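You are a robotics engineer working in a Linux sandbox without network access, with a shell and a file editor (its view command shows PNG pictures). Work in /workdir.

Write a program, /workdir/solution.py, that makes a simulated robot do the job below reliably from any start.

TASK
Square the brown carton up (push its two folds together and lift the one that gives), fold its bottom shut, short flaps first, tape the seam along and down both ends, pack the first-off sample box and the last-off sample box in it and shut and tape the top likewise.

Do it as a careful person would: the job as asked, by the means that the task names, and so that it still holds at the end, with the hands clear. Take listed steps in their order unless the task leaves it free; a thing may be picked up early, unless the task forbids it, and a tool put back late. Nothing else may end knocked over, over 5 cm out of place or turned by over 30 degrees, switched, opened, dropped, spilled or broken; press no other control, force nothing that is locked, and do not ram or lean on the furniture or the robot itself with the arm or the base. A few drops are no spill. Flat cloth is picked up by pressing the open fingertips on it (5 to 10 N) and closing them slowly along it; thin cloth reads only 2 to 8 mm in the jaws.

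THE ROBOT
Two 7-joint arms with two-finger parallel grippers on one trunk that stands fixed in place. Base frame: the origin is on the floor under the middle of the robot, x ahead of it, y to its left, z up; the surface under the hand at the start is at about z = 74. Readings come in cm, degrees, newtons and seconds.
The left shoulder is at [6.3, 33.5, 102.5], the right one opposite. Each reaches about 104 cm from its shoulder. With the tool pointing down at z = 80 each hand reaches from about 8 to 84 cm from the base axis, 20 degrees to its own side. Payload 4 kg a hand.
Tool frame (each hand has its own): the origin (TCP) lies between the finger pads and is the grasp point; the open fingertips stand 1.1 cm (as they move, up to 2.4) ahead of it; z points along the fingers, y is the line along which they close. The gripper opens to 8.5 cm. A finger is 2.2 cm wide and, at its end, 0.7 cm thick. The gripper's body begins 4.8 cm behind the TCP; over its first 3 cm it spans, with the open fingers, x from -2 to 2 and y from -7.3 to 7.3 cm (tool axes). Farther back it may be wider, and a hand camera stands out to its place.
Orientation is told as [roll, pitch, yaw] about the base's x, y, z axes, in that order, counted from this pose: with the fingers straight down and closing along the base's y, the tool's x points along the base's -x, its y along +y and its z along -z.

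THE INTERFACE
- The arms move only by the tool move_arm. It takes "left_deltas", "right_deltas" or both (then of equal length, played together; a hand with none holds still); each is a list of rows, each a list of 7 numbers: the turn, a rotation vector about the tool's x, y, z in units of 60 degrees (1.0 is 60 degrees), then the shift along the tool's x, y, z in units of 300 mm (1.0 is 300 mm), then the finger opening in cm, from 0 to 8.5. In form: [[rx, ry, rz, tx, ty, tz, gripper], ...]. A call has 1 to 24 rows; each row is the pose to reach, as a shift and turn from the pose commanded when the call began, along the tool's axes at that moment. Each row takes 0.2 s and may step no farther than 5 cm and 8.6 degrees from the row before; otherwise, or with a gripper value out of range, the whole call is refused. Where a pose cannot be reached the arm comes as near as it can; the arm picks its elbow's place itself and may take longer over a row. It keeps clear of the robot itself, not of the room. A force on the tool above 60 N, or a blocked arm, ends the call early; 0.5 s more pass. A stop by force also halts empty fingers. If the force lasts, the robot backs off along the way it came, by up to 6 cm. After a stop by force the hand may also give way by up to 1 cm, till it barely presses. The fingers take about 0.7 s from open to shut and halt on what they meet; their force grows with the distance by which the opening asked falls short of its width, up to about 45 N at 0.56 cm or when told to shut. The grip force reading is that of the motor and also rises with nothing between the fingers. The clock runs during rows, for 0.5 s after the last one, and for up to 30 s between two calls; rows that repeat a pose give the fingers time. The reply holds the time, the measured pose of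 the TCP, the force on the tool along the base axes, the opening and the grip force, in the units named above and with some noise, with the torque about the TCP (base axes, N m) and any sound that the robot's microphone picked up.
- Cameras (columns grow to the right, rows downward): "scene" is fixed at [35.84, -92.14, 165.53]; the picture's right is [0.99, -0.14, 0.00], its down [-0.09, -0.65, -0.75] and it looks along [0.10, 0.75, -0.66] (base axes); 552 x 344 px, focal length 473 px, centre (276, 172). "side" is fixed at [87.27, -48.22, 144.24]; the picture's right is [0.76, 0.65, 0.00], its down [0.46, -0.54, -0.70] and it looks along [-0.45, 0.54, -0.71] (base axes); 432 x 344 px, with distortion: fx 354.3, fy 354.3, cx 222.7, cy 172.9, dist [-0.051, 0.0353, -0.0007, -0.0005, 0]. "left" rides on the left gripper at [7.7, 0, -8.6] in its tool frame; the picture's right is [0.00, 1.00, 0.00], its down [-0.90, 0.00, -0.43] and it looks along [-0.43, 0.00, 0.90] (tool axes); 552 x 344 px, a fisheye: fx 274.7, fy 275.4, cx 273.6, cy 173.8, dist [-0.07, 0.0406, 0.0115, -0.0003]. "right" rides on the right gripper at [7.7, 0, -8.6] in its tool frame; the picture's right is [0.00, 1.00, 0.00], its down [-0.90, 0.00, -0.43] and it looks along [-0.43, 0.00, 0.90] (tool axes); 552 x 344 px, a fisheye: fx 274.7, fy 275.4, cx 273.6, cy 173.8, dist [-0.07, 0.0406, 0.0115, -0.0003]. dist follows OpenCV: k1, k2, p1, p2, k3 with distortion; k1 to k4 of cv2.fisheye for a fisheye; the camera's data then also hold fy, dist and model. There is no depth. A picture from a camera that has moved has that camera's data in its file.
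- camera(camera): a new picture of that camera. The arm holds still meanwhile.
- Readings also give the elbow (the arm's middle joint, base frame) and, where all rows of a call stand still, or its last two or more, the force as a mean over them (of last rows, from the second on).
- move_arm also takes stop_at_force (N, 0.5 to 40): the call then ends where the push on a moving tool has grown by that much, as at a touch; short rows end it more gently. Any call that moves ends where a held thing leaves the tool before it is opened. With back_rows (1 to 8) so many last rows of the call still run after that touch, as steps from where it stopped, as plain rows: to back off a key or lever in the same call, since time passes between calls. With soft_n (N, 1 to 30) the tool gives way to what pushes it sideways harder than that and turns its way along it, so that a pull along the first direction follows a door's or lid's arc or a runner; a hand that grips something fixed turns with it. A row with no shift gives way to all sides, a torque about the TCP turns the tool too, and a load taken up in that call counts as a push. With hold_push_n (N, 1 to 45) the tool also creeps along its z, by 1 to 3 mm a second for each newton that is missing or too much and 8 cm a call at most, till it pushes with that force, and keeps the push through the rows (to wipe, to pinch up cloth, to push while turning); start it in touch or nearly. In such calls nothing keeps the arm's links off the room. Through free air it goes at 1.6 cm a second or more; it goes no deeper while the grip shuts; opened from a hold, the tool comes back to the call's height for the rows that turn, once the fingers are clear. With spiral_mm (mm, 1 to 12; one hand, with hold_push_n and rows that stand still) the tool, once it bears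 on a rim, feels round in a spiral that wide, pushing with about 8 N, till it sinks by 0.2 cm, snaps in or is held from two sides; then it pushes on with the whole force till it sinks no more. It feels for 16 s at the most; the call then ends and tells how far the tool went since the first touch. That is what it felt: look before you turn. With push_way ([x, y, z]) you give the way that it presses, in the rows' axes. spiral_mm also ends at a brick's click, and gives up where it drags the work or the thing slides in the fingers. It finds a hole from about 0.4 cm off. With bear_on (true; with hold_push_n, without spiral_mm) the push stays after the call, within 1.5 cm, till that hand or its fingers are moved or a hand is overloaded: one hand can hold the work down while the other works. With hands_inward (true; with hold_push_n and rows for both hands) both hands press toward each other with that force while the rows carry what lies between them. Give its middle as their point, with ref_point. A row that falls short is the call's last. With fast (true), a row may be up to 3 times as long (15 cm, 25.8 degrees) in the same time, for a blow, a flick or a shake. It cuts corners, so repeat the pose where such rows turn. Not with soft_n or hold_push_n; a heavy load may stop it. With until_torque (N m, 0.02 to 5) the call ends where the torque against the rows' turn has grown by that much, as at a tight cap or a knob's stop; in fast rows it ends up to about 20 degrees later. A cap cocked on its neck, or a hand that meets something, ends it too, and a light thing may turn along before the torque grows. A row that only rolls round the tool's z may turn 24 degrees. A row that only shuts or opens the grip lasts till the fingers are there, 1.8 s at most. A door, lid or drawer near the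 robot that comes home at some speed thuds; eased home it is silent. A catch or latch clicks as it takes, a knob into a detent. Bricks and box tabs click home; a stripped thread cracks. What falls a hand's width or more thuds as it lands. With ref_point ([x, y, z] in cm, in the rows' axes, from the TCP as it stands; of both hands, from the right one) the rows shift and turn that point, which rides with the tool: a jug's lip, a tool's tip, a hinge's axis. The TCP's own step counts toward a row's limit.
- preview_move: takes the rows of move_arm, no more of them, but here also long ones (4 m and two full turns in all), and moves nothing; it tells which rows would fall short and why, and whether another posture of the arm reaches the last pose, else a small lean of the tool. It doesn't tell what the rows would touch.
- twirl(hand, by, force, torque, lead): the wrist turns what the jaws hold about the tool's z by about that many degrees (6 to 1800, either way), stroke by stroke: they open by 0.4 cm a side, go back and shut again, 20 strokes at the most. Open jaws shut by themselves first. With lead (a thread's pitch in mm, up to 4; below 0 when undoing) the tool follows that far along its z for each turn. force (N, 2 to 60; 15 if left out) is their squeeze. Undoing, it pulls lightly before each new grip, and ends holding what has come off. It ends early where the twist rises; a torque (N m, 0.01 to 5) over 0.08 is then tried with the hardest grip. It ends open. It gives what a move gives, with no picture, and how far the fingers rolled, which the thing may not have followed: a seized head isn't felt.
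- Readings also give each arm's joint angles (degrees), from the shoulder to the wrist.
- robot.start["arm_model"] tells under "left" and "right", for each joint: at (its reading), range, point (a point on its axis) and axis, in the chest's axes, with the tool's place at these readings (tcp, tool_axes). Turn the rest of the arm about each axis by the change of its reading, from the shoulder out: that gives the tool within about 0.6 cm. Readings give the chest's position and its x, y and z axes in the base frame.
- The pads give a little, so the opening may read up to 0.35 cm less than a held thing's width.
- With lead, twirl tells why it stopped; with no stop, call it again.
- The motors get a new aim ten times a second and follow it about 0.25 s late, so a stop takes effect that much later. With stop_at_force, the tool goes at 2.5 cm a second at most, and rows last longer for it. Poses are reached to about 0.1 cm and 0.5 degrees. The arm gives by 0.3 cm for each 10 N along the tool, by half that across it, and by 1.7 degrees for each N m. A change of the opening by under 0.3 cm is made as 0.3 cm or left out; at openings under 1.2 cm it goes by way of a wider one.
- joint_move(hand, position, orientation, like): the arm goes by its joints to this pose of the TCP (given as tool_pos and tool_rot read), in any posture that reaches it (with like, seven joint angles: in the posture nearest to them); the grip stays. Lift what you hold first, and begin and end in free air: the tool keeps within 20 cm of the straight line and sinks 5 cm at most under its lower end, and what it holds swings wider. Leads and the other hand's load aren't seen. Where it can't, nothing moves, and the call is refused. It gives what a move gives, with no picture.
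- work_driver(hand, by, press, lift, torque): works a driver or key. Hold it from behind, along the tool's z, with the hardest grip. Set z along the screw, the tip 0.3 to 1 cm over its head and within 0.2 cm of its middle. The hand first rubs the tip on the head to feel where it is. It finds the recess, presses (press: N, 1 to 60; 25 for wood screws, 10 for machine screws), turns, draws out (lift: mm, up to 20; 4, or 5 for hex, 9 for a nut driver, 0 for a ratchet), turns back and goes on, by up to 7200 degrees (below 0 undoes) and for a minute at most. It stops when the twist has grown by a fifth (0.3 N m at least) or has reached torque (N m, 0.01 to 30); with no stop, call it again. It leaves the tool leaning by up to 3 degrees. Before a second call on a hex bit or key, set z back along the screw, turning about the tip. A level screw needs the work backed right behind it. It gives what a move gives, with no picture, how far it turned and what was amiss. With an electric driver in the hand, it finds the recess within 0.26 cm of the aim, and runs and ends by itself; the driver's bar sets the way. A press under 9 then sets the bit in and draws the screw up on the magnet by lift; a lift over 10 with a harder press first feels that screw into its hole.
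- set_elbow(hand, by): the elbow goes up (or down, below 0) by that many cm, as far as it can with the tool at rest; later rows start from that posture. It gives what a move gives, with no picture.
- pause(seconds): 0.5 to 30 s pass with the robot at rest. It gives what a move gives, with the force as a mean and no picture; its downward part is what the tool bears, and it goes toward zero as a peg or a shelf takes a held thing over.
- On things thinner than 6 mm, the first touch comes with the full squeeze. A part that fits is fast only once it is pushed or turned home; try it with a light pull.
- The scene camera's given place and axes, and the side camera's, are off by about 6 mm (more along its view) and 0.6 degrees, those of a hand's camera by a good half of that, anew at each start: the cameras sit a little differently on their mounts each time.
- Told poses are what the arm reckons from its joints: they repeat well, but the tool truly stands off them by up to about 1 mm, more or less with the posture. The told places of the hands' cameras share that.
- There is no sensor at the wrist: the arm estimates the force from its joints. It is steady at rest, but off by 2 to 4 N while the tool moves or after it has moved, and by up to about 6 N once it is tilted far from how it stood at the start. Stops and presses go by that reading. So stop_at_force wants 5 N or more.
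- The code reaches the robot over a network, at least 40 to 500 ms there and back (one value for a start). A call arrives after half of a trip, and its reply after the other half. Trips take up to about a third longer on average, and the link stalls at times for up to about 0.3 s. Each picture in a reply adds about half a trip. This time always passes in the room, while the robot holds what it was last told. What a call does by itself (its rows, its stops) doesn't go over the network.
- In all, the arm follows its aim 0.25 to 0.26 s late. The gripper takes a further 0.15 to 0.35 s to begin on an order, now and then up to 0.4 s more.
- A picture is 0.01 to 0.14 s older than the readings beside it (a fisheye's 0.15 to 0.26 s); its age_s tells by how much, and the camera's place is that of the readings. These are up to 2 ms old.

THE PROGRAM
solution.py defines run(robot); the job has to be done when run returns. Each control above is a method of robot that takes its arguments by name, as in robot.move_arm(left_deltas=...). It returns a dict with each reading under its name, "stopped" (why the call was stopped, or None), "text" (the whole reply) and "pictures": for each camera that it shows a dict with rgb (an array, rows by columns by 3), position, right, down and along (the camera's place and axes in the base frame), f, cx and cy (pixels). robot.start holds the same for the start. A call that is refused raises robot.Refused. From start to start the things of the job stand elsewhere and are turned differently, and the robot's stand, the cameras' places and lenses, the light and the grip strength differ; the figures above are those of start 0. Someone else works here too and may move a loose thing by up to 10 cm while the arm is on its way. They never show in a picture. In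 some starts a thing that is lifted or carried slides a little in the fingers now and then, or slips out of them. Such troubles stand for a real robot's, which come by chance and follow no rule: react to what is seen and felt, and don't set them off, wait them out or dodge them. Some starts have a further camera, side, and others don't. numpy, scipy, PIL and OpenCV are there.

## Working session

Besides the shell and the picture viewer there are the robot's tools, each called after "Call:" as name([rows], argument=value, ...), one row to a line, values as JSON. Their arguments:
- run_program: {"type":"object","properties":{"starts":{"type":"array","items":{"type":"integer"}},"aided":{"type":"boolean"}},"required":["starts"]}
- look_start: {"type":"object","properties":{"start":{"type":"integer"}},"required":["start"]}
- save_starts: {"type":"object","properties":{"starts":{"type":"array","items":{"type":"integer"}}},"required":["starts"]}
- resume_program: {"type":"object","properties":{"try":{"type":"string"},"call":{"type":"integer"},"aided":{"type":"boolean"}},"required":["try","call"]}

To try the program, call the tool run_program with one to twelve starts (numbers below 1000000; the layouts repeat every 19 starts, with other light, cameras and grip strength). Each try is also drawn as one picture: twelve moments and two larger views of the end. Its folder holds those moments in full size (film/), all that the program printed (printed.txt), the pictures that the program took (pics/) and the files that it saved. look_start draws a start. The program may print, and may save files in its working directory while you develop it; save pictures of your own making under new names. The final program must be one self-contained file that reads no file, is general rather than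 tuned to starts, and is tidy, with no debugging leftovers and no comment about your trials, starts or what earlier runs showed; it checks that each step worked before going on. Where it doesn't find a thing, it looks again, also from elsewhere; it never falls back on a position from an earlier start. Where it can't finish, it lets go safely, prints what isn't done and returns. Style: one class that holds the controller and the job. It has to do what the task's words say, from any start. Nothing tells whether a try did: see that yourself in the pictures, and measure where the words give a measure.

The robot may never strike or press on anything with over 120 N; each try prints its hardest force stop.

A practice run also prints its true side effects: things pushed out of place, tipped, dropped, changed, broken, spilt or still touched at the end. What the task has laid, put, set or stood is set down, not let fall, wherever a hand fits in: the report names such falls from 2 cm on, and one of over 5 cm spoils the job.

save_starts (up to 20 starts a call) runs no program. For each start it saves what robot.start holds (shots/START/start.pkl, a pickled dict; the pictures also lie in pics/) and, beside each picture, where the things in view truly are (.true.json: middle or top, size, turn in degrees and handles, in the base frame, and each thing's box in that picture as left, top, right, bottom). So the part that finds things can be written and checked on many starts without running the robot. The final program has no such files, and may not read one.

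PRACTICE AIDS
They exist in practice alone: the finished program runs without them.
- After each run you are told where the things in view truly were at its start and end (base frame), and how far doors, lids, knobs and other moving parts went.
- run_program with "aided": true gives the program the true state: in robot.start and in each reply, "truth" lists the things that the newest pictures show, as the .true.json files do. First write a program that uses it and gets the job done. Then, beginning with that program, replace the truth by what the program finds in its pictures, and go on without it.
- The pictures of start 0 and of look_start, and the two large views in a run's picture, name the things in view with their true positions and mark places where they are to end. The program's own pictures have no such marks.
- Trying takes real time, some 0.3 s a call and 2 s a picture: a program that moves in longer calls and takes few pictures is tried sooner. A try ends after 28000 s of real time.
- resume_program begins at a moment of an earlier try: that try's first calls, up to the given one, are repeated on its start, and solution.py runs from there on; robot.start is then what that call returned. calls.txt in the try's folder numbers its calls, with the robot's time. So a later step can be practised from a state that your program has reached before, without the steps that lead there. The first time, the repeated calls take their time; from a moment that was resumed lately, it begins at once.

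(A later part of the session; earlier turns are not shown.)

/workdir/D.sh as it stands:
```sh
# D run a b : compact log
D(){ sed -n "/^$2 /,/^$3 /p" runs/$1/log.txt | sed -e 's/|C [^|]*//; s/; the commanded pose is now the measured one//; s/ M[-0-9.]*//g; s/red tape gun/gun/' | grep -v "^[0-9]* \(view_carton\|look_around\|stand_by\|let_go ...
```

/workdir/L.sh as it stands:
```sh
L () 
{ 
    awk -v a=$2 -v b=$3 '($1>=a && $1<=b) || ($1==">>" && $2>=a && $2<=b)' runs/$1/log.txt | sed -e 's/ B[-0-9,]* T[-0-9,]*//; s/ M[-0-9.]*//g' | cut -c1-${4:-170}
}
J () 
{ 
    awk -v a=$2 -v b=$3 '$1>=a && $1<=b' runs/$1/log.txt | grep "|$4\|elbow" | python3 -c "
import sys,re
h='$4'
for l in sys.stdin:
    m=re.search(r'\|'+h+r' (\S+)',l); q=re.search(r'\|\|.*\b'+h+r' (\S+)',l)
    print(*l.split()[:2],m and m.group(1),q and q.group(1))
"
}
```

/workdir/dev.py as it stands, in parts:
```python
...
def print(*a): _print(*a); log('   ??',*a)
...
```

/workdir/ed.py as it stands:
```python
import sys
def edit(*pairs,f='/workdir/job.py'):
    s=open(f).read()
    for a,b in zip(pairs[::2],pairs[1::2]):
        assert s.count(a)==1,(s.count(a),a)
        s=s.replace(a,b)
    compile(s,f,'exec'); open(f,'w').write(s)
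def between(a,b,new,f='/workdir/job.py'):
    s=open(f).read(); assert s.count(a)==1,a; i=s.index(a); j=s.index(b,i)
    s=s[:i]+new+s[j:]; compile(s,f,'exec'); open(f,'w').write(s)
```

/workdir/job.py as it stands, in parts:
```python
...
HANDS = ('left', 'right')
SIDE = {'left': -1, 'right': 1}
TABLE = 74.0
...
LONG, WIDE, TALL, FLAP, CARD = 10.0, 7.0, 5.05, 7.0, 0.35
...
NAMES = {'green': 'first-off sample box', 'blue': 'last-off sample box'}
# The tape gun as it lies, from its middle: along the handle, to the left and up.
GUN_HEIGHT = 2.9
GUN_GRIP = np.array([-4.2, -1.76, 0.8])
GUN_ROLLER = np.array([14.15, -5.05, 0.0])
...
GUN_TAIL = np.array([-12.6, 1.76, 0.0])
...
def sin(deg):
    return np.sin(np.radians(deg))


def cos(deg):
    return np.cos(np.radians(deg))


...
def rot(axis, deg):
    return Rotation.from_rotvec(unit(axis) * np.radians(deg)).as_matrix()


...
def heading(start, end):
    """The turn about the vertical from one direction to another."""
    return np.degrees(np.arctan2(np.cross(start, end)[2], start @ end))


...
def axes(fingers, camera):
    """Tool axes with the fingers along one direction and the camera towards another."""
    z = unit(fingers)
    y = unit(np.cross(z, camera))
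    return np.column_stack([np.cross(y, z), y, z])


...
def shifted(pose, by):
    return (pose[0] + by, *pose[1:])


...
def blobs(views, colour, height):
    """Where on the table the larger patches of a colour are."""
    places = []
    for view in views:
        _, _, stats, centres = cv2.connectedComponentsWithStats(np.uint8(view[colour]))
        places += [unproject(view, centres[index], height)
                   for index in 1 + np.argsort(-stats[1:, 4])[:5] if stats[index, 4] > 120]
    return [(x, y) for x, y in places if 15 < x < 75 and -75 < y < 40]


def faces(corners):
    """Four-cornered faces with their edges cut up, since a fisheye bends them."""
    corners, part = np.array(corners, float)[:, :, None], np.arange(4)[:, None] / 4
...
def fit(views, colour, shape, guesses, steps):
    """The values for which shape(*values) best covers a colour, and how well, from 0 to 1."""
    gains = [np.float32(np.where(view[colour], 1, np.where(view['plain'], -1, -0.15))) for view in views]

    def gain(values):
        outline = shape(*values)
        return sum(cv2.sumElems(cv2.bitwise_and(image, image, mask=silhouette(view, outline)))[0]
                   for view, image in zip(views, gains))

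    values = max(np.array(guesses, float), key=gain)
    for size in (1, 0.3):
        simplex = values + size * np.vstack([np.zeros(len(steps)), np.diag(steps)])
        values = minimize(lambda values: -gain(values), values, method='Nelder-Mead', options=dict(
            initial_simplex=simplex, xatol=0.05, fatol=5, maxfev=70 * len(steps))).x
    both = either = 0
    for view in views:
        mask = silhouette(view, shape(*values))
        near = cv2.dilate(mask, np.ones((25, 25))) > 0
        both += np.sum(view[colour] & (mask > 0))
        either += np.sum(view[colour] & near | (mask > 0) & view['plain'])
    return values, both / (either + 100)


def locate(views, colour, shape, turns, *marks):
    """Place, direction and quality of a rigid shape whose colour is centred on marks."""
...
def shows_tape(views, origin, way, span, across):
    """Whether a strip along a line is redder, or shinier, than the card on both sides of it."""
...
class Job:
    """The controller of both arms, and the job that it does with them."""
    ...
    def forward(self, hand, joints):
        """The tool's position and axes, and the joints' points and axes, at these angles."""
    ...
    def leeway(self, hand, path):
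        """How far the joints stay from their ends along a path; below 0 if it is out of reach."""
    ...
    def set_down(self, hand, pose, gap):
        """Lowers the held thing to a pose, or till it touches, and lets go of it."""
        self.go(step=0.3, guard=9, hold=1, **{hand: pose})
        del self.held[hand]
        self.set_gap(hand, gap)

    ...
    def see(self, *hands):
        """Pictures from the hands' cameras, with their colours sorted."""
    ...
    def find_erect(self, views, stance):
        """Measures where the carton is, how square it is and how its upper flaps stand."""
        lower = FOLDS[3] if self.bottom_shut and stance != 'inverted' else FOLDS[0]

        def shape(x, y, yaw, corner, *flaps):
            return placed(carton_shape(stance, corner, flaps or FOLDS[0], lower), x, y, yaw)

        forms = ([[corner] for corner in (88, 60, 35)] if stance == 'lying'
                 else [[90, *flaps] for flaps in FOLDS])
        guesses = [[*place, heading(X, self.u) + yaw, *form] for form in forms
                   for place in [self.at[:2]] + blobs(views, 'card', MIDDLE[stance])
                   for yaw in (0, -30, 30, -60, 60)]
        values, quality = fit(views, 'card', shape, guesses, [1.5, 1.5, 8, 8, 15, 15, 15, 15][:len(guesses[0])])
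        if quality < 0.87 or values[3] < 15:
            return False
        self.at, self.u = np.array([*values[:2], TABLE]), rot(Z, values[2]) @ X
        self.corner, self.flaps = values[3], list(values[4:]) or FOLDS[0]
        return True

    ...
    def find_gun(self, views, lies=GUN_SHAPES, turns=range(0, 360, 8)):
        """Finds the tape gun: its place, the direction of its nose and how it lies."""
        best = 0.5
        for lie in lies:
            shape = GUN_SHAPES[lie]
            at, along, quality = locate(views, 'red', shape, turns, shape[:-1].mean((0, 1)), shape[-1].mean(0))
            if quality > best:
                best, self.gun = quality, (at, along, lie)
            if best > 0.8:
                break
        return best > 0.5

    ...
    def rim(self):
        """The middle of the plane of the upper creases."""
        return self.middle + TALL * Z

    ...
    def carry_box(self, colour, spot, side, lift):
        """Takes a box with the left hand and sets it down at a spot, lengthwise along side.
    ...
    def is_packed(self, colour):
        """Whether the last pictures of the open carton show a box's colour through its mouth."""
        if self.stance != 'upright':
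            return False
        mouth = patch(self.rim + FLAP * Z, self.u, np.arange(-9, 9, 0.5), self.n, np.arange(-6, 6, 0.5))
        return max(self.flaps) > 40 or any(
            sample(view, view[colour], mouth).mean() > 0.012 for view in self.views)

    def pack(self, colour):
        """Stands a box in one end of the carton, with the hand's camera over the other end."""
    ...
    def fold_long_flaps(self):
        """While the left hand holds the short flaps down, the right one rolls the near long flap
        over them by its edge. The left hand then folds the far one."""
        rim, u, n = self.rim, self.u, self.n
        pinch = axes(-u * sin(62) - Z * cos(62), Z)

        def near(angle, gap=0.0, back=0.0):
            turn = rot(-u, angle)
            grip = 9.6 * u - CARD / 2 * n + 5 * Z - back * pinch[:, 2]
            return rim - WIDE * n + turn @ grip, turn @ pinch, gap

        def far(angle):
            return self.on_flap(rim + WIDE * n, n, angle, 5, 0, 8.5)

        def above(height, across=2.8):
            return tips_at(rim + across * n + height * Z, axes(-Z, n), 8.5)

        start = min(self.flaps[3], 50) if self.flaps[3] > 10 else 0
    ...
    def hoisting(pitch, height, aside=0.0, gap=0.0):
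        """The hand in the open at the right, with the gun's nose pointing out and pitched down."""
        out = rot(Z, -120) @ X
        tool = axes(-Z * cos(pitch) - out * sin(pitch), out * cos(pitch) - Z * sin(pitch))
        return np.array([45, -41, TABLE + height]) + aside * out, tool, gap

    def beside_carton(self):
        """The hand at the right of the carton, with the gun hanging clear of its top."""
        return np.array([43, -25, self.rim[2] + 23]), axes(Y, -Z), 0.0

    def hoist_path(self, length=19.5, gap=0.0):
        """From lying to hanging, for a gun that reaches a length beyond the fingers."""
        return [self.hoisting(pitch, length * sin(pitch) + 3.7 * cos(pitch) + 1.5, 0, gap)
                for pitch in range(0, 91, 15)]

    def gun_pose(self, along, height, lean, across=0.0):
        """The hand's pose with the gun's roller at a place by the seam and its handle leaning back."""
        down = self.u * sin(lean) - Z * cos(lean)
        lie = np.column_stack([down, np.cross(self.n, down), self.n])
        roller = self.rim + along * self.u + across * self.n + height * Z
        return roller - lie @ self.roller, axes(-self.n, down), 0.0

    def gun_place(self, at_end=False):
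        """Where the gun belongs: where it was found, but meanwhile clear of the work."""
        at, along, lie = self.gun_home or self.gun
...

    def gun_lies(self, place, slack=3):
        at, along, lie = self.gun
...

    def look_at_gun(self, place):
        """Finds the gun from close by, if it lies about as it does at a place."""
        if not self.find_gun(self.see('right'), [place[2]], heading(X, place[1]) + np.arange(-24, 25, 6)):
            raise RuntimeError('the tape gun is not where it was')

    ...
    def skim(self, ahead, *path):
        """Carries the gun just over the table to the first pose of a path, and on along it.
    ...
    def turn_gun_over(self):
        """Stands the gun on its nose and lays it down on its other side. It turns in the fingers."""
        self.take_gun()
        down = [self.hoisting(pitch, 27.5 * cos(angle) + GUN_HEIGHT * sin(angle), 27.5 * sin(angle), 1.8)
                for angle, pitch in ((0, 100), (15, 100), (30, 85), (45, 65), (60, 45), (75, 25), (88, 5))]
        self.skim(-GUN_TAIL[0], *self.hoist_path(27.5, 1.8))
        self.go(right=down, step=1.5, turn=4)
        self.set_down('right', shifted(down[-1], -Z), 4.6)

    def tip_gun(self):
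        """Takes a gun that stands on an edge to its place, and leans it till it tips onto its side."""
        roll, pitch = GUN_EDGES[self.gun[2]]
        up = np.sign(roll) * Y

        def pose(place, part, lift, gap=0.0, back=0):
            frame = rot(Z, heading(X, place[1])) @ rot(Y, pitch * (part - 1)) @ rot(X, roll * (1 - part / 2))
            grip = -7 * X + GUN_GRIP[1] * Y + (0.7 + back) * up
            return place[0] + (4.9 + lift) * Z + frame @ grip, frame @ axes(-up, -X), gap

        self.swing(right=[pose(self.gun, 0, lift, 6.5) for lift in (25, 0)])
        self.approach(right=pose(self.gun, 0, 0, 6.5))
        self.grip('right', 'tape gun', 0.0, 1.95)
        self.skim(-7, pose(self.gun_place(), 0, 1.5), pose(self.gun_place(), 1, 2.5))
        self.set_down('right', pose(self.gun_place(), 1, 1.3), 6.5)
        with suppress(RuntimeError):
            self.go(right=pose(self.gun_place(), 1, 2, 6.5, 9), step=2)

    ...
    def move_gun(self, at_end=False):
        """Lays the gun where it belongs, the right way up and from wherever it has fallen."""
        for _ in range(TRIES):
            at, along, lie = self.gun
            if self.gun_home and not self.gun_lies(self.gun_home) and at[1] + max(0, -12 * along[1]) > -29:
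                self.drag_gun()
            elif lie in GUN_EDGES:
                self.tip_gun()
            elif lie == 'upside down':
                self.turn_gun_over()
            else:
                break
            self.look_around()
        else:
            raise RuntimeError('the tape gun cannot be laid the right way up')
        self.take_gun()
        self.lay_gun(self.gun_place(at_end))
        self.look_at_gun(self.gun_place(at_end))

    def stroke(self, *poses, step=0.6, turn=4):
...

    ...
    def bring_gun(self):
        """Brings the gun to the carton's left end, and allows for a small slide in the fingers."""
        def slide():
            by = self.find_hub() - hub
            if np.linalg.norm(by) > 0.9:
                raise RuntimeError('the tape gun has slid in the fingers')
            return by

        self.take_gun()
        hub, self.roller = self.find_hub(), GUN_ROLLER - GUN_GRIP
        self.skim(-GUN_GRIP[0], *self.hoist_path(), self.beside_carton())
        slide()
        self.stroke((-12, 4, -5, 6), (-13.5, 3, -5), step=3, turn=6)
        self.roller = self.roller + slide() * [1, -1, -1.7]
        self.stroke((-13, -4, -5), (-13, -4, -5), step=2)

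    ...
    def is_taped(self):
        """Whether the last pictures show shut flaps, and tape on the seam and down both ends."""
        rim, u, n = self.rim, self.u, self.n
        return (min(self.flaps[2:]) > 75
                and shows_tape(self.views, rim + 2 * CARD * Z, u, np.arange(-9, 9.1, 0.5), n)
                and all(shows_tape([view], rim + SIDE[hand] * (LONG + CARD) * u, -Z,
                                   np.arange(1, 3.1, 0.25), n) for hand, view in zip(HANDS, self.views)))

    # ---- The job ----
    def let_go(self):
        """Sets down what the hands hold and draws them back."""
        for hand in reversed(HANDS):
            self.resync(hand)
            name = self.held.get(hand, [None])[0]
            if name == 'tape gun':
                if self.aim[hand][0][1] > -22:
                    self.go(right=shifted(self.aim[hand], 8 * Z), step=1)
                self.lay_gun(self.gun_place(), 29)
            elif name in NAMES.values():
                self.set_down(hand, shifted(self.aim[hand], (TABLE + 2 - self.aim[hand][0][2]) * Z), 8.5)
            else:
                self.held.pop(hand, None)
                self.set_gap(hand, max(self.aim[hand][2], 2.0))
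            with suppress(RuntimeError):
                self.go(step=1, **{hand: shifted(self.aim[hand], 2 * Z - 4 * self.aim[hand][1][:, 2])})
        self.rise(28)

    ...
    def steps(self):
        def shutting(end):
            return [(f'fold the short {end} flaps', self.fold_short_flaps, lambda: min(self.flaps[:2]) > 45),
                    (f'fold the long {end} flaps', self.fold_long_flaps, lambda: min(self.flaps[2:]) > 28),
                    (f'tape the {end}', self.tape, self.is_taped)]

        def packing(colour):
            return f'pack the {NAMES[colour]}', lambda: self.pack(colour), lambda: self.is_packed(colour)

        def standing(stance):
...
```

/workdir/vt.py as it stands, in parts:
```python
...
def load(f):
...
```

View /workdir/v/m.png

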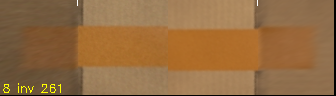

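```bash
cd /workdir && grep -B1 -h "carry_box.*left the tool\|put_box.*left the tool\|move_box.*left the tool" runs/0[2-4]*/log.txt | grep -v "^--" | sed -e 's/|C [^|]*//; s/; the commanded pose is now the measured one//; s/ M[-0-9.]*//g; s/|| l.*//' | cut -c1-130 | head -50; grep -c "carry_box.*left the tool" runs/0[2-4]*/log.txt | grep -v ":0"; source L.sh; L 043_start28 246 250;  L 043_start28 319 322
```

```text
45 carry_box:711 t88 |l 44.6,11.0,88.1 F2,1,1 g3.28 
   >> 45 carry_box:711 stopped in row 3 (left hand): the held thing left the tool
28 carry_box:711 t60 |l 43.3,24.9,88.0 F-0,0,-1 g3.33 
   >> 28 carry_box:711 stopped in row 3 (left hand): the held thing left the tool
29 carry_box:732 t61 |l 44.0,28.9,88.0 F0,-0,-1 g3.25 
   >> 29 carry_box:732 stopped in row 1 (left hand): the held thing left the tool
265 carry_box:748 t610 |l 38.1,29.4,89.2 F-1,0,-1 g3.33 
   >> 265 carry_box:748 stopped in row 4 (left hand): the held thing left the tool
249 carry_box:749 t681 |l 44.1,10.6,99.2 F1,-1,0 g3.17 
   >> 249 carry_box:749 heard: thud / stopped in row 8 (left hand): the held thing left the tool
321 carry_box:749 t870 |l 53.0,16.2,99.1 F1,-1,0 g3.33 
   >> 321 carry_box:749 heard: thud / stopped in row 4 (left hand): the held thing left the tool
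runs/033_start12/log.txt:1
runs/034_start8/log.txt:1
runs/037_start8/log.txt:1
runs/043_start22/log.txt:1
runs/043_start28/log.txt:2
246 carry_box:744 t673 |l 44.0,28.8,79.5 F0,-0,1 g4.03 |C 51.5,-3.8,79.2 y-89 t90 W90 || l -7,35,-18,117,20,31,-26
247 carry_box:745 t676 |l 44.0,28.9,79.5 F0,-0,1 g3.60 |C 51.5,-3.8,79.2 y-89 t90 W90 || l -7,35,-18,117,20,31,-26
248 carry_box:748 t678 |l 43.9,28.9,98.8 F1,-1,-4 g3.60 |C 51.5,-3.8,79.2 y-89 t90 W90 || l -16,16,-28,102,8,65,-14
249 carry_box:749 t681 |l 44.1,10.6,99.2 F1,-1,0 g3.17 |C 51.5,-3.8,79.2 y-89 t90 W90 || l 2,27,-43,90,19,71,9
   >> 249 carry_box:749 heard: thud / stopped in row 8 (left hand): the held thing left the tool; the commanded pose is now the measured one
250 let_go:1303 t683 |r 43.7,-35.1,106.1 F1,-0,1 g8.51 |C 51.5,-3.8,79.2 y-89 t90 W90 || r -24,11,-24,93,4,76,-91
319 carry_box:745 t866 |l 57.4,28.8,79.6 F-1,-0,1 g3.60 |C 51.5,-3.8,79.2 y-89 t90 W90 || l 21,46,28,91,-27,49,-163
320 carry_box:748 t868 |l 57.4,28.8,98.9 F0,-1,-3 g3.60 |C 51.5,-3.8,79.2 y-89 t90 W90 || l 25,33,35,77,-19,76,-169
321 carry_box:749 t870 |l 53.0,16.2,99.1 F1,-1,0 g3.33 |C 51.5,-3.8,79.2 y-89 t90 W90 || l 37,29,28,80,-13,74,-158
   >> 321 carry_box:749 heard: thud / stopped in row 4 (left hand): the held thing left the tool; the commanded pose is now the measured one
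322 let_go:1303 t873 |r 44.1,-35.1,105.9 F1,2,1 g8.51 |C 51.5,-3.8,79.2 y-89 t90 W90 || r -24,12,-25,92,5,77,-92
```

```bash
cd /workdir && awk 'length>104{print FILENAME":"FNR": "length}' job.py; python3 -m pyflakes job.py 2>&1 | head; cat t3.py | head -30; ls runs/043_start10/ | head -20; ls runs/043_start10/pics | head; head -30 runs/043_start10/calls.txt
```

```text
job.py:218: 105
job.py:604: 112
job.py:644: 111
job.py:1112: 106
job.py:1160: 105
job.py:1161: 107
job.py:1172: 109
job.py:1199: 107
job.py:1309: 105
job.py:1323: 105
job.py:1356: 109
job.py:1357: 107
job.py:1361: 105
python3.13: No module named pyflakes
exec(open('vt.py').read())
class R: start=pickle.load(open('shots/0/start.pkl','rb'))
j=Job(R); j.now=dict(R.start)
def at(q):
    j.now['right_joint angles']=np.array(q,float); p,T,_,_=j.forward('right',np.array(q,float)); j.aim['right']=(p,T,0)
j.at=np.array([43,0,TABLE]); j.u=rot(Z,210)@X; j.stance='inverted'; j.roller=GUN_ROLLER-GUN_GRIP
for x,y,ph in((43,-25,0),(43,-35,0),(43,-40,0),(46,-40,15),(46,-40,30),(46,-44,30),(48,-42,45),(44,-42,45)):
    out=-(X*sin(ph)+Y*cos(ph))
    def h(pitch,height,aside=0.,gap=0.):
        return np.array([x,y,TABLE+height])+aside*out, axes(-Z*cos(pitch)-out*sin(pitch),out*cos(pitch)-Z*sin(pitch)),gap
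    j.hoisting=h; res=[]
    for q in([-25,43,8,95,-8,43,48],[-37,38,-26,114,28,34,4],[-20,35,7,114,-8,32,21]):
        at(q); P=j.hoist_path(); a=j.leeway('right',P); P+=[h(90,40)]; b=j.leeway('right',P); P+=[j.gun_pose(-12,4,-5,6)]; c=j.leeway('right',P)
        d=j.leeway('right',j.hoist_path(27.5)+[h(pitch, 27.5 * cos(a) + GUN_HEIGHT * sin(a), 27.5 * sin(a), 1.8) for a, pitch in ((0, 100), (15, 100), (30, 85), (45, 65), (60, 45), (75, 25), (88, 5))])
        res.append([round(v) for v in(a,b,c,d)])
    print(x,y,ph,res)
calls.txt
film
film.png
log.txt
p005_left.pkl
p006_right.pkl
p009_left.pkl
p010_right.pkl
p013_left.pkl
p014_right.pkl
p017_left.pkl
p018_right.pkl
p021_left.pkl
p024_left.pkl
p035_left.pkl
p039_left.pkl
p042_left.pkl
p053_left.pkl
p057_left.pkl
p058_right.pkl
000_left.json
000_left.png
000_right.json
000_right.png
000_scene.json
000_scene.png
000_side.json
000_side.png
006_left.json
006_left.png
1 1.1 s move_arm
2 6.9 s move_arm
3 9.6 s move_arm
4 10.9 s pause
5 11.3 s camera
6 11.9 s camera
7 15.0 s move_arm
8 16.4 s pause
9 16.8 s camera
10 17.3 s camera
11 35.0 s move_arm
12 36.3 s pause
13 36.7 s camera
14 37.2 s camera
15 41.7 s move_arm
16 43.1 s pause
17 43.5 s camera
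18 44.1 s camera
19 48.5 s move_arm
20 49.8 s pause
21 50.2 s camera
22 55.2 s move_arm
23 56.6 s pause
24 57.0 s camera
25 61.0 s move_arm
26 62.6 s move_arm
27 65.1 s move_arm
28 66.6 s move_arm
29 69.2 s move_arm
30 72.8 s move_arm
```

```bash
cd /workdir && cat > e.py <<'E'
exec(open('ed.py').read())
edit("return np.array([43, -25, self.rim[2] + 23]), axes(Y, -Z), 0.0","return np.array([38, -27, self.rim[2] + 23]), axes(Y, -Z), 0.0",
"self.stroke((-12, 4, -5, 6), (-13.5, 3, -5), step=3, turn=6)","self.stroke((6, 4, -5, 12), (-12, 4, -5, 6), (-13.5, 3, -5), step=3, turn=6)",
'''    gains = [np.float32(np.where(view[colour], 1, np.where(view['plain'], -1, -0.15))) for view in views]
''','''    gains = [np.float32(np.select([view[colour], view['plain']], [1, -1], -0.15)) for view in views]
''',
'''        values, quality = fit(views, 'card', shape, guesses, [1.5, 1.5, 8, 8, 15, 15, 15, 15][:len(guesses[0])])
''','''        steps = [1.5, 1.5, 8, 8] + [15] * (len(forms[0]) - 1)
        values, quality = fit(views, 'card', shape, guesses, steps)
''',
'''            at, along, quality = locate(views, 'red', shape, turns, shape[:-1].mean((0, 1)), shape[-1].mean(0))
''','''            handle, hub = shape[:-1].mean((0, 1)), shape[-1].mean(0)
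            at, along, quality = locate(views, 'red', shape, turns, handle, hub)
''',
'''        if not self.find_gun(self.see('right'), [place[2]], heading(X, place[1]) + np.arange(-24, 25, 6)):
''','''        turns = heading(X, place[1]) + np.arange(-24, 25, 6)
        if not self.find_gun(self.see('right'), [place[2]], turns):
''',
'''        down = [self.hoisting(pitch, 27.5 * cos(angle) + GUN_HEIGHT * sin(angle), 27.5 * sin(angle), 1.8)
                for angle, pitch in ((0, 100), (15, 100), (30, 85), (45, 65), (60, 45), (75, 25), (88, 5))]
        self.skim(-GUN_TAIL[0], *self.hoist_path(27.5, 1.8))
''','''        length = GUN_NOSE - GUN_TAIL[0]
        down = [self.hoisting(pitch, length * cos(fall) + GUN_HEIGHT * sin(fall), length * sin(fall), 1.8)
                for fall, pitch in zip((0, 15, 30, 45, 60, 75, 88), (100, 100, 85, 65, 45, 25, 5))]
        self.skim(-GUN_TAIL[0], *self.hoist_path(length, 1.8))
''',
'''GUN_HEIGHT = 2.9
''','''GUN_HEIGHT, GUN_NOSE = 2.9, 14.9
''',
'''        up = np.sign(roll) * Y

        def pose(place, part, lift, gap=0.0, back=0):
            frame = rot(Z, heading(X, place[1])) @ rot(Y, pitch * (part - 1)) @ rot(X, roll * (1 - part / 2))
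''','''        up, goal = np.sign(roll) * Y, self.gun_place()

        def pose(place, part, lift, gap=0.0, back=0):
            lean = rot(Y, pitch * (part - 1)) @ rot(X, roll * (1 - part / 2))
            frame = rot(Z, heading(X, place[1])) @ lean
''',
'''        self.skim(-7, pose(self.gun_place(), 0, 1.5), pose(self.gun_place(), 1, 2.5))
        self.set_down('right', pose(self.gun_place(), 1, 1.3), 6.5)
''','''        self.skim(-7, pose(goal, 0, 1.5), pose(goal, 1, 2.5))
        self.set_down('right', pose(goal, 1, 1.3), 6.5)
''','pose(self.gun_place(), 1, 2, 6.5, 9)','pose(goal, 1, 2, 6.5, 9)',
'''            if self.gun_home and not self.gun_lies(self.gun_home) and at[1] + max(0, -12 * along[1]) > -29:
''','''            near_carton = at[1] + max(0, -12 * along[1]) > -29
            if near_carton and self.gun_home and not self.gun_lies(self.gun_home):
''',
'''        return (min(self.flaps[2:]) > 75
                and shows_tape(self.views, rim + 2 * CARD * Z, u, np.arange(-9, 9.1, 0.5), n)
                and all(shows_tape([view], rim + SIDE[hand] * (LONG + CARD) * u, -Z,
                                   np.arange(1, 3.1, 0.25), n) for hand, view in zip(HANDS, self.views)))
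''','''        return (min(self.flaps[2:]) > 75
                and shows_tape(self.views, rim + 2 * CARD * Z, u, np.arange(-9, 9.1, 0.5), n)
                and all(shows_tape([view], rim + side * (LONG + CARD) * u, -Z, np.arange(1, 3.1, 0.25), n)
                        for side, view in zip(SIDE.values(), self.views)))
''',
'''                self.set_down(hand, shifted(self.aim[hand], (TABLE + 2 - self.aim[hand][0][2]) * Z), 8.5)
''','''                height = self.aim[hand][0][2] - TABLE
                self.set_down(hand, shifted(self.aim[hand], (2 - height) * Z), 8.5)
''',
'''            return [(f'fold the short {end} flaps', self.fold_short_flaps, lambda: min(self.flaps[:2]) > 45),
                    (f'fold the long {end} flaps', self.fold_long_flaps, lambda: min(self.flaps[2:]) > 28),
                    (f'tape the {end}', self.tape, self.is_taped)]
''','''            return [
                (f'fold the short {end} flaps', self.fold_short_flaps, lambda: min(self.flaps[:2]) > 45),
                (f'fold the long {end} flaps', self.fold_long_flaps, lambda: min(self.flaps[2:]) > 28),
                (f'tape the {end}', self.tape, self.is_taped)]
''',
'''            return f'pack the {NAMES[colour]}', lambda: self.pack(colour), lambda: self.is_packed(colour)
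''','''            return (f'pack the {NAMES[colour]}', lambda: self.pack(colour),
                    lambda: self.is_packed(colour))
''')
E
python3 e.py; awk 'length>104{print FILENAME":"FNR": "length}' job.py
cat > t3.py <<'E'
exec(open('vt.py').read())
class R: start=pickle.load(open('shots/0/start.pkl','rb'))
j=Job(R); j.now=dict(R.start)
def at(q):
    j.now['right_joint angles']=np.array(q,float); p,T,_,_=j.forward('right',np.array(q,float)); j.aim['right']=(p,T,0)
j.at=np.array([43,0,TABLE]); j.u=rot(Z,210)@X; j.roller=GUN_ROLLER-GUN_GRIP
for j.stance in('inverted','upright'):
  for q in([-25,43,8,95,-8,43,48],[-37,38,-26,114,28,34,4],[-20,35,7,114,-8,32,21]):
    at(q); P=j.hoist_path(); r=[j.leeway('right',P)]
    for p in(j.beside_carton(),j.gun_pose(6,4,-5,12),j.gun_pose(-12,4,-5,6)): P+=[p]; r+=[j.leeway('right',P)]
    print(j.stance,np.round(r),np.round([p[0] for p in P[-3:]],1).tolist())
E
python3 t3.py
```

```text
job.py:1164: 106
job.py:1314: 106
job.py:1364: 105
inverted [21. 13. 13. 13.] [[38.0, -27.0, 114.2], [45.7, -13.2, 113.7], [58.2, 1.0, 113.7]]
inverted [29. 21. 19. 18.] [[38.0, -27.0, 114.2], [45.7, -13.2, 113.7], [58.2, 1.0, 113.7]]
inverted [23. 14. 14. 14.] [[38.0, -27.0, 114.2], [45.7, -13.2, 113.7], [58.2, 1.0, 113.7]]
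upright [21. 18. 16. 16.] [[38.0, -27.0, 107.3], [45.7, -13.2, 106.9], [58.2, 1.0, 106.9]]
upright [29. 27. 21. 19.] [[38.0, -27.0, 107.3], [45.7, -13.2, 106.9], [58.2, 1.0, 106.9]]
upright [23. 18. 16. 16.] [[38.0, -27.0, 107.3], [45.7, -13.2, 106.9], [58.2, 1.0, 106.9]]
```

```bash
cd /workdir && cat > e.py <<'E'
exec(open('ed.py').read())
edit("self.stroke((6, 4, -5, 12), (-12, 4, -5, 6), (-13.5, 3, -5), step=3, turn=6)","self.stroke((-12, 4, -5, 6), (-13.5, 3, -5), step=3, turn=6)",
'''        down = [self.hoisting(pitch, length * cos(fall) + GUN_HEIGHT * sin(fall), length * sin(fall), 1.8)
                for fall, pitch in zip((0, 15, 30, 45, 60, 75, 88), (100, 100, 85, 65, 45, 25, 5))]
''','''        down = [self.hoisting(pitch, length * cos(tilt) + GUN_HEIGHT * sin(tilt),
                              length * sin(tilt), 1.8)
                for tilt, pitch in zip((0, 15, 30, 45, 60, 75, 88), (100, 100, 85, 65, 45, 25, 5))]
''',
'''        rim, u, n = self.rim, self.u, self.n
        return (min(self.flaps[2:]) > 75
                and shows_tape(self.views, rim + 2 * CARD * Z, u, np.arange(-9, 9.1, 0.5), n)
                and all(shows_tape([view], rim + side * (LONG + CARD) * u, -Z, np.arange(1, 3.1, 0.25), n)
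                        for side, view in zip(SIDE.values(), self.views)))
''','''        rim, u, n = self.rim, self.u, self.n
        ends = [rim + SIDE[hand] * (LONG + CARD) * u for hand in HANDS]
        return (min(self.flaps[2:]) > 75
                and shows_tape(self.views, rim + 2 * CARD * Z, u, np.arange(-9, 9.1, 0.5), n)
                and all(shows_tape([view], end, -Z, np.arange(1, 3.1, 0.25), n)
                        for end, view in zip(ends, self.views)))
''',
'''            return [
                (f'fold the short {end} flaps', self.fold_short_flaps, lambda: min(self.flaps[:2]) > 45),
                (f'fold the long {end} flaps', self.fold_long_flaps, lambda: min(self.flaps[2:]) > 28),
                (f'tape the {end}', self.tape, self.is_taped)]
''','''            return [(f'fold the short {end} flaps', self.fold_short_flaps,
                     lambda: min(self.flaps[:2]) > 45),
                    (f'fold the long {end} flaps', self.fold_long_flaps,
                     lambda: min(self.flaps[2:]) > 28),
                    (f'tape the {end}', self.tape, self.is_taped)]
''')
E
python3 e.py; awk 'length>104{print FILENAME":"FNR": "length}' job.py; cp job.py job_045.py; cp job.py solution.py; cat runs/043_start10/pics/006_left.json | head -c 900; ls runs/043_start10/pics | tail -8; tail -4 runs/043_start10/calls.txt
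```

```text
{"position": [45.14, 37.65, 117.65], "right": [1.0, -0.0011, -0.0023], "down": [0.0, -0.9019, 0.432], "along": [-0.0025, -0.432, -0.9019], "f": 274.7, "cx": 273.6, "cy": 173.8, "fy": 275.4, "dist": [-0.07, 0.0406, 0.0115, -0.0003], "model": "fisheye", "age_s": 0.174}395_right.json
395_right.png
434_right.json
434_right.png
439_left.json
439_left.png
440_right.json
440_right.png
383 1004.0 s move_arm
384 1005.3 s pause
385 1005.7 s camera
386 1006.3 s camera
```

Call:
run_program(starts=[39,40,42,49,50,53,55,57,65,66,67,71])

```text
start 39: the program ran to its end; ended at 1022 s after 455 calls; force stops 0; side effects: none; picture: runs/045_start39/film.png
truly, at the start (base frame, cm): brown carton middle [46.4, 3.7, 74.2], turned -125.0 degrees; first-off sample box middle [27.6, -16.5, 77.4], turned 121.0 degrees; brown carton inside top [42.7, 6.2, 81.3], turned -125.0 degrees; last-off sample box middle [38.4, 20.7, 77.4], turned 56.0 degrees; brown carton back top flap middle [45.6, -12.7, 75.1], turned to 0.0 degrees (shut 90.0, open 0.0); brown carton right top flap middle [43.5, -15.0, 74.4], turned to -0.0 degrees (shut 90.0, open 0.0); brown carton back wall middle [38.5, -7.8, 75.1], turned to 178.0 degrees (shut 90.0, open 0.0); brown carton right wall middle [36.7, -10.3, 74.4], turned to 2.0 degrees (shut 90.0, open 0.0); brown carton front top flap middle [53.5, -1.2, 74.2], turned to 0.0 degrees (shut 90.0, open 0.0); brown carton left top flap middle [54.9, 1.5, 74.8], turned to 0.0 degrees (shut 90.0, open 0.0); brown carton left bottom flap middle [41.3, 10.8, 74.8], turned to 0.0 degrees (shut 90.0, open 0.0); brown carton left wall middle [48.1, 6.2, 74.8], turned to 2.0 degrees (shut 90.0, open 0.0); leaflet middle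 [78.0, -7.2, 87.3], turned -91.0 degrees; brown carton front bottom flap middle [39.3, 8.6, 74.2], turned to 0.0 degrees (shut 90.0, open 0.0); brown carton back bottom flap middle [31.4, -2.9, 75.1], turned to 0.0 degrees (shut 90.0, open 0.0); brown carton right bottom flap middle [30.0, -5.6, 74.4], turned to -0.0 degrees (shut 90.0, open 0.0)
truly, at the end (base frame, cm): brown carton middle [46.7, -6.4, 79.2], turned -150.0 degrees; first-off sample box middle [46.3, 1.8, 78.1], turned 30.0 degrees; brown carton inside top [43.1, -0.2, 74.8], turned -150.0 degrees; last-off sample box middle [39.4, -2.2, 78.1], turned 30.0 degrees; brown carton left top flap middle [48.8, 3.1, 83.9], turned to 90.0 degrees (shut 90.0, open 0.0); brown carton right top flap middle [37.4, -3.5, 83.9], turned to 90.0 degrees (shut 90.0, open 0.0); brown carton back top flap middle [41.3, 2.9, 84.3], turned to 90.3 degrees (shut 90.0, open 0.0); brown carton front top flap middle [44.9, -3.3, 84.3], turned to 90.3 degrees (shut 90.0, open 0.0); brown carton left wall middle [51.9, 4.9, 79.2], turned to 89.8 degrees (shut 90.0, open 0.0); brown carton right wall middle [34.3, -5.3, 79.2], turned to 89.8 degrees (shut 90.0, open 0.0); brown carton back wall middle [39.5, 6.0, 79.2], turned to 90.2 degrees (shut 90.0, open 0.0); brown carton left bottom flap middle [48.8, 3.1, 74.5], turned to 89.7 degrees (shut 90.0, open 0.0); brown carton back bottom flap middle [41.3, 2.9, 74.2], turned to 90.0 degrees (shut 90.0, open 0.0); leaflet middle [78.0, -7.2, 87.3], turned -91.0 degrees
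truly, parts that move: brown carton back top flap turns from 90 (shut) to 0 (open) degrees: 0 at the start, -0.5 to 90.3 on the way, 90.3 at the end; brown carton right top flap turns from 90 (shut) to 0 (open) degrees: -0 at the start, -0 to 105.1 on the way, 90 at the end; brown carton back wall turns from 90 (shut) to 0 (open) degrees: 178 at the start, 45.1 to 178 on the way, 90.2 at the end; brown carton right wall turns from 90 (shut) to 0 (open) degrees: 2 at the start, 2 to 134.9 on the way, 89.8 at the end; brown carton front top flap turns from 90 (shut) to 0 (open) degrees: 0 at the start, 0 to 90.3 on the way, 90.3 at the end; brown carton left top flap turns from 90 (shut) to 0 (open) degrees: 0 at the start, 0 to 101.6 on the way, 90 at the end; brown carton left bottom flap turns from 90 (shut) to 0 (open) degrees: 0 at the start, 0 to 109.6 on the way, 89.7 at the end; brown carton left wall turns from 90 (shut) to 0 (open) degrees: 2 at the start, 2 to 134.9 on the way, 89.8 at the end
While trying to tape the top: the tape gun does not sit right in the fingers.
The carton is packed and taped.

start 40: the program ran to its end; ended at 862 s after 389 calls; force stops 0; side effects: none; picture: runs/045_start40/film.png
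truly, at the start (base frame, cm): brown carton middle [35.5, -13.6, 74.2], turned -69.0 degrees; first-off sample box middle [41.3, 3.1, 77.4], turned -35.0 degrees; brown carton inside top [31.3, -15.2, 81.3], turned -69.0 degrees; last-off sample box middle [38.7, 18.6, 77.4], turned 14.0 degrees; brown carton back top flap middle [48.5, -23.6, 75.1], turned to 0.0 degrees (shut 90.0, open 0.0); brown carton right top flap middle [49.2, -26.5, 74.4], turned to -0.0 degrees (shut 90.0, open 0.0); brown carton back wall middle [40.5, -26.7, 75.1], turned to 178.0 degrees (shut 90.0, open 0.0); brown carton right wall middle [41.5, -29.5, 74.4], turned to 2.0 degrees (shut 90.0, open 0.0); brown carton front top flap middle [43.5, -10.5, 74.2], turned to 0.0 degrees (shut 90.0, open 0.0); brown carton back bottom flap middle [32.4, -29.7, 75.1], turned to 0.0 degrees (shut 90.0, open 0.0); brown carton right bottom flap middle [33.8, -32.4, 74.4], turned to -0.0 degrees (shut 90.0, open 0.0); brown carton left top flap middle [42.1, -7.8, 74.8], turned to 0.0 degrees (shut 90.0, open 0.0); leaflet middle [72.7, -12.5, 87.3], turned -80.0 degrees; brown carton left wall middle [34.4, -10.8, 74.8], turned to 2.0 degrees (shut 90.0, open 0.0); red tape gun middle [39.1, -46.6, 76.9], turned 5.0 degrees; brown carton front bottom flap middle [27.4, -16.7, 74.2], turned to 0.0 degrees (shut 90.0, open 0.0)
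truly, at the end (base frame, cm): brown carton middle [45.7, -6.3, 79.2], turned -150.0 degrees; first-off sample box middle [45.7, 2.1, 78.1], turned -149.0 degrees; brown carton inside top [42.1, 0.0, 74.8], turned -150.0 degrees; last-off sample box middle [38.2, -2.2, 78.1], turned 30.0 degrees; brown carton right top flap middle [36.3, -3.3, 83.9], turned to 90.0 degrees (shut 90.0, open 0.0); brown carton left top flap middle [47.8, 3.2, 83.9], turned to 90.0 degrees (shut 90.0, open 0.0); brown carton front top flap middle [43.9, -3.2, 84.3], turned to 90.3 degrees (shut 90.0, open 0.0); brown carton back top flap middle [40.2, 3.1, 84.3], turned to 90.3 degrees (shut 90.0, open 0.0); brown carton right wall middle [33.2, -5.1, 79.2], turned to 89.7 degrees (shut 90.0, open 0.0); brown carton left wall middle [50.9, 5.0, 79.2], turned to 89.7 degrees (shut 90.0, open 0.0); brown carton back wall middle [38.5, 6.2, 79.2], turned to 90.3 degrees (shut 90.0, open 0.0); brown carton right bottom flap middle [36.3, -3.3, 74.5], turned to 89.7 degrees (shut 90.0, open 0.0); brown carton left bottom flap middle [47.8, 3.2, 74.5], turned to 89.7 degrees (shut 90.0, open 0.0); brown carton front bottom flap middle [43.9, -3.2, 74.2], turned to 90.0 degrees (shut 90.0, open 0.0); brown carton back bottom flap middle [40.2, 3.1, 74.2], turned to 90.0 degrees (shut 90.0, open 0.0); leaflet middle [72.7, -12.5, 87.3], turned -80.0 degrees
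truly, parts that move: brown carton back top flap turns from 90 (shut) to 0 (open) degrees: 0 at the start, -0.2 to 90.3 on the way, 90.3 at the end; brown carton right top flap turns from 90 (shut) to 0 (open) degrees: -0 at the start, -0 to 105.3 on the way, 90 at the end; brown carton back wall turns from 90 (shut) to 0 (open) degrees: 178 at the start, 45 to 178 on the way, 90.3 at the end; brown carton right wall turns from 90 (shut) to 0 (open) degrees: 2 at the start, 2 to 135 on the way, 89.7 at the end; brown carton front top flap turns from 90 (shut) to 0 (open) degrees: 0 at the start, 0 to 90.3 on the way, 90.3 at the end; brown carton back bottom flap turns from 90 (shut) to 0 (open) degrees: 0 at the start, 0 to 90.3 on the way, 90 at the end; brown carton right bottom flap turns from 90 (shut) to 0 (open) degrees: -0 at the start, -0 to 113.3 on the way, 89.7 at the end; brown carton left top flap turns from 90 (shut) to 0 (open) degrees: 0 at the start, 0 to 104 on the way, 90 at the end
The carton is packed and taped.

start 42: the program ran to its end; ended at 1095 s after 415 calls; force stops 0; side effects: none; picture: runs/045_start42/film.png
truly, at the start (base frame, cm): brown carton middle [41.1, -8.3, 74.2], turned -62.0 degrees; first-off sample box middle [43.0, 8.0, 77.4], turned -16.0 degrees; brown carton inside top [37.2, -10.5, 81.3], turned -62.0 degrees; last-off sample box middle [57.5, 12.1, 77.4], turned 158.0 degrees; brown carton back wall middle [47.7, -20.6, 75.1], turned to 178.0 degrees (shut 90.0, open 0.0); brown carton right wall middle [49.2, -23.3, 74.4], turned to 2.0 degrees (shut 90.0, open 0.0); brown carton back top flap middle [55.3, -16.5, 75.1], turned to 0.0 degrees (shut 90.0, open 0.0); brown carton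 back bottom flap middle [40.1, -24.7, 75.1], turned to 0.0 degrees (shut 90.0, open 0.0); brown carton right bottom flap middle [41.9, -27.2, 74.4], turned to -0.0 degrees (shut 90.0, open 0.0); leaflet middle [75.4, -19.7, 87.3], turned -91.0 degrees; brown carton front top flap middle [48.7, -4.2, 74.2], turned to 0.0 degrees (shut 90.0, open 0.0); brown carton left wall middle [39.6, -5.7, 74.8], turned to 2.0 degrees (shut 90.0, open 0.0); brown carton left top flap middle [46.9, -1.8, 74.8], turned to 0.0 degrees (shut 90.0, open 0.0); brown carton front bottom flap middle [33.5, -12.4, 74.2], turned to 0.0 degrees (shut 90.0, open 0.0); brown carton left bottom flap middle [32.4, -9.6, 74.8], turned to 0.0 degrees (shut 90.0, open 0.0); red tape gun middle [52.9, -55.2, 76.9], turned 12.0 degrees
truly, at the end (base frame, cm): brown carton middle [46.9, -6.1, 79.2], turned -150.0 degrees; first-off sample box middle [46.9, 2.1, 78.1], turned -150.0 degrees; brown carton inside top [43.3, 0.0, 74.8], turned -150.0 degrees; last-off sample box middle [39.7, -2.1, 78.1], turned -149.0 degrees; brown carton right top flap middle [37.6, -3.3, 83.9], turned to 90.0 degrees (shut 90.0, open 0.0); brown carton left top flap middle [49.0, 3.4, 83.9], turned to 90.0 degrees (shut 90.0, open 0.0); brown carton back top flap middle [41.4, 3.1, 84.3], turned to 90.3 degrees (shut 90.0, open 0.0); brown carton front top flap middle [45.1, -3.1, 84.3], turned to 90.3 degrees (shut 90.0, open 0.0); brown carton right wall middle [34.5, -5.1, 79.2], turned to 89.8 degrees (shut 90.0, open 0.0); brown carton left wall middle [52.0, 5.2, 79.2], turned to 89.8 degrees (shut 90.0, open 0.0); brown carton back wall middle [39.6, 6.2, 79.2], turned to 90.2 degrees (shut 90.0, open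 0.0); brown carton right bottom flap middle [37.6, -3.3, 74.5], turned to 89.7 degrees (shut 90.0, open 0.0); brown carton left bottom flap middle [49.0, 3.4, 74.5], turned to 89.7 degrees (shut 90.0, open 0.0); brown carton back bottom flap middle [41.4, 3.1, 74.2], turned to 90.0 degrees (shut 90.0, open 0.0); brown carton front bottom flap middle [45.1, -3.1, 74.2], turned to 90.0 degrees (shut 90.0, open 0.0); leaflet middle [75.4, -19.7, 87.3], turned -91.0 degrees
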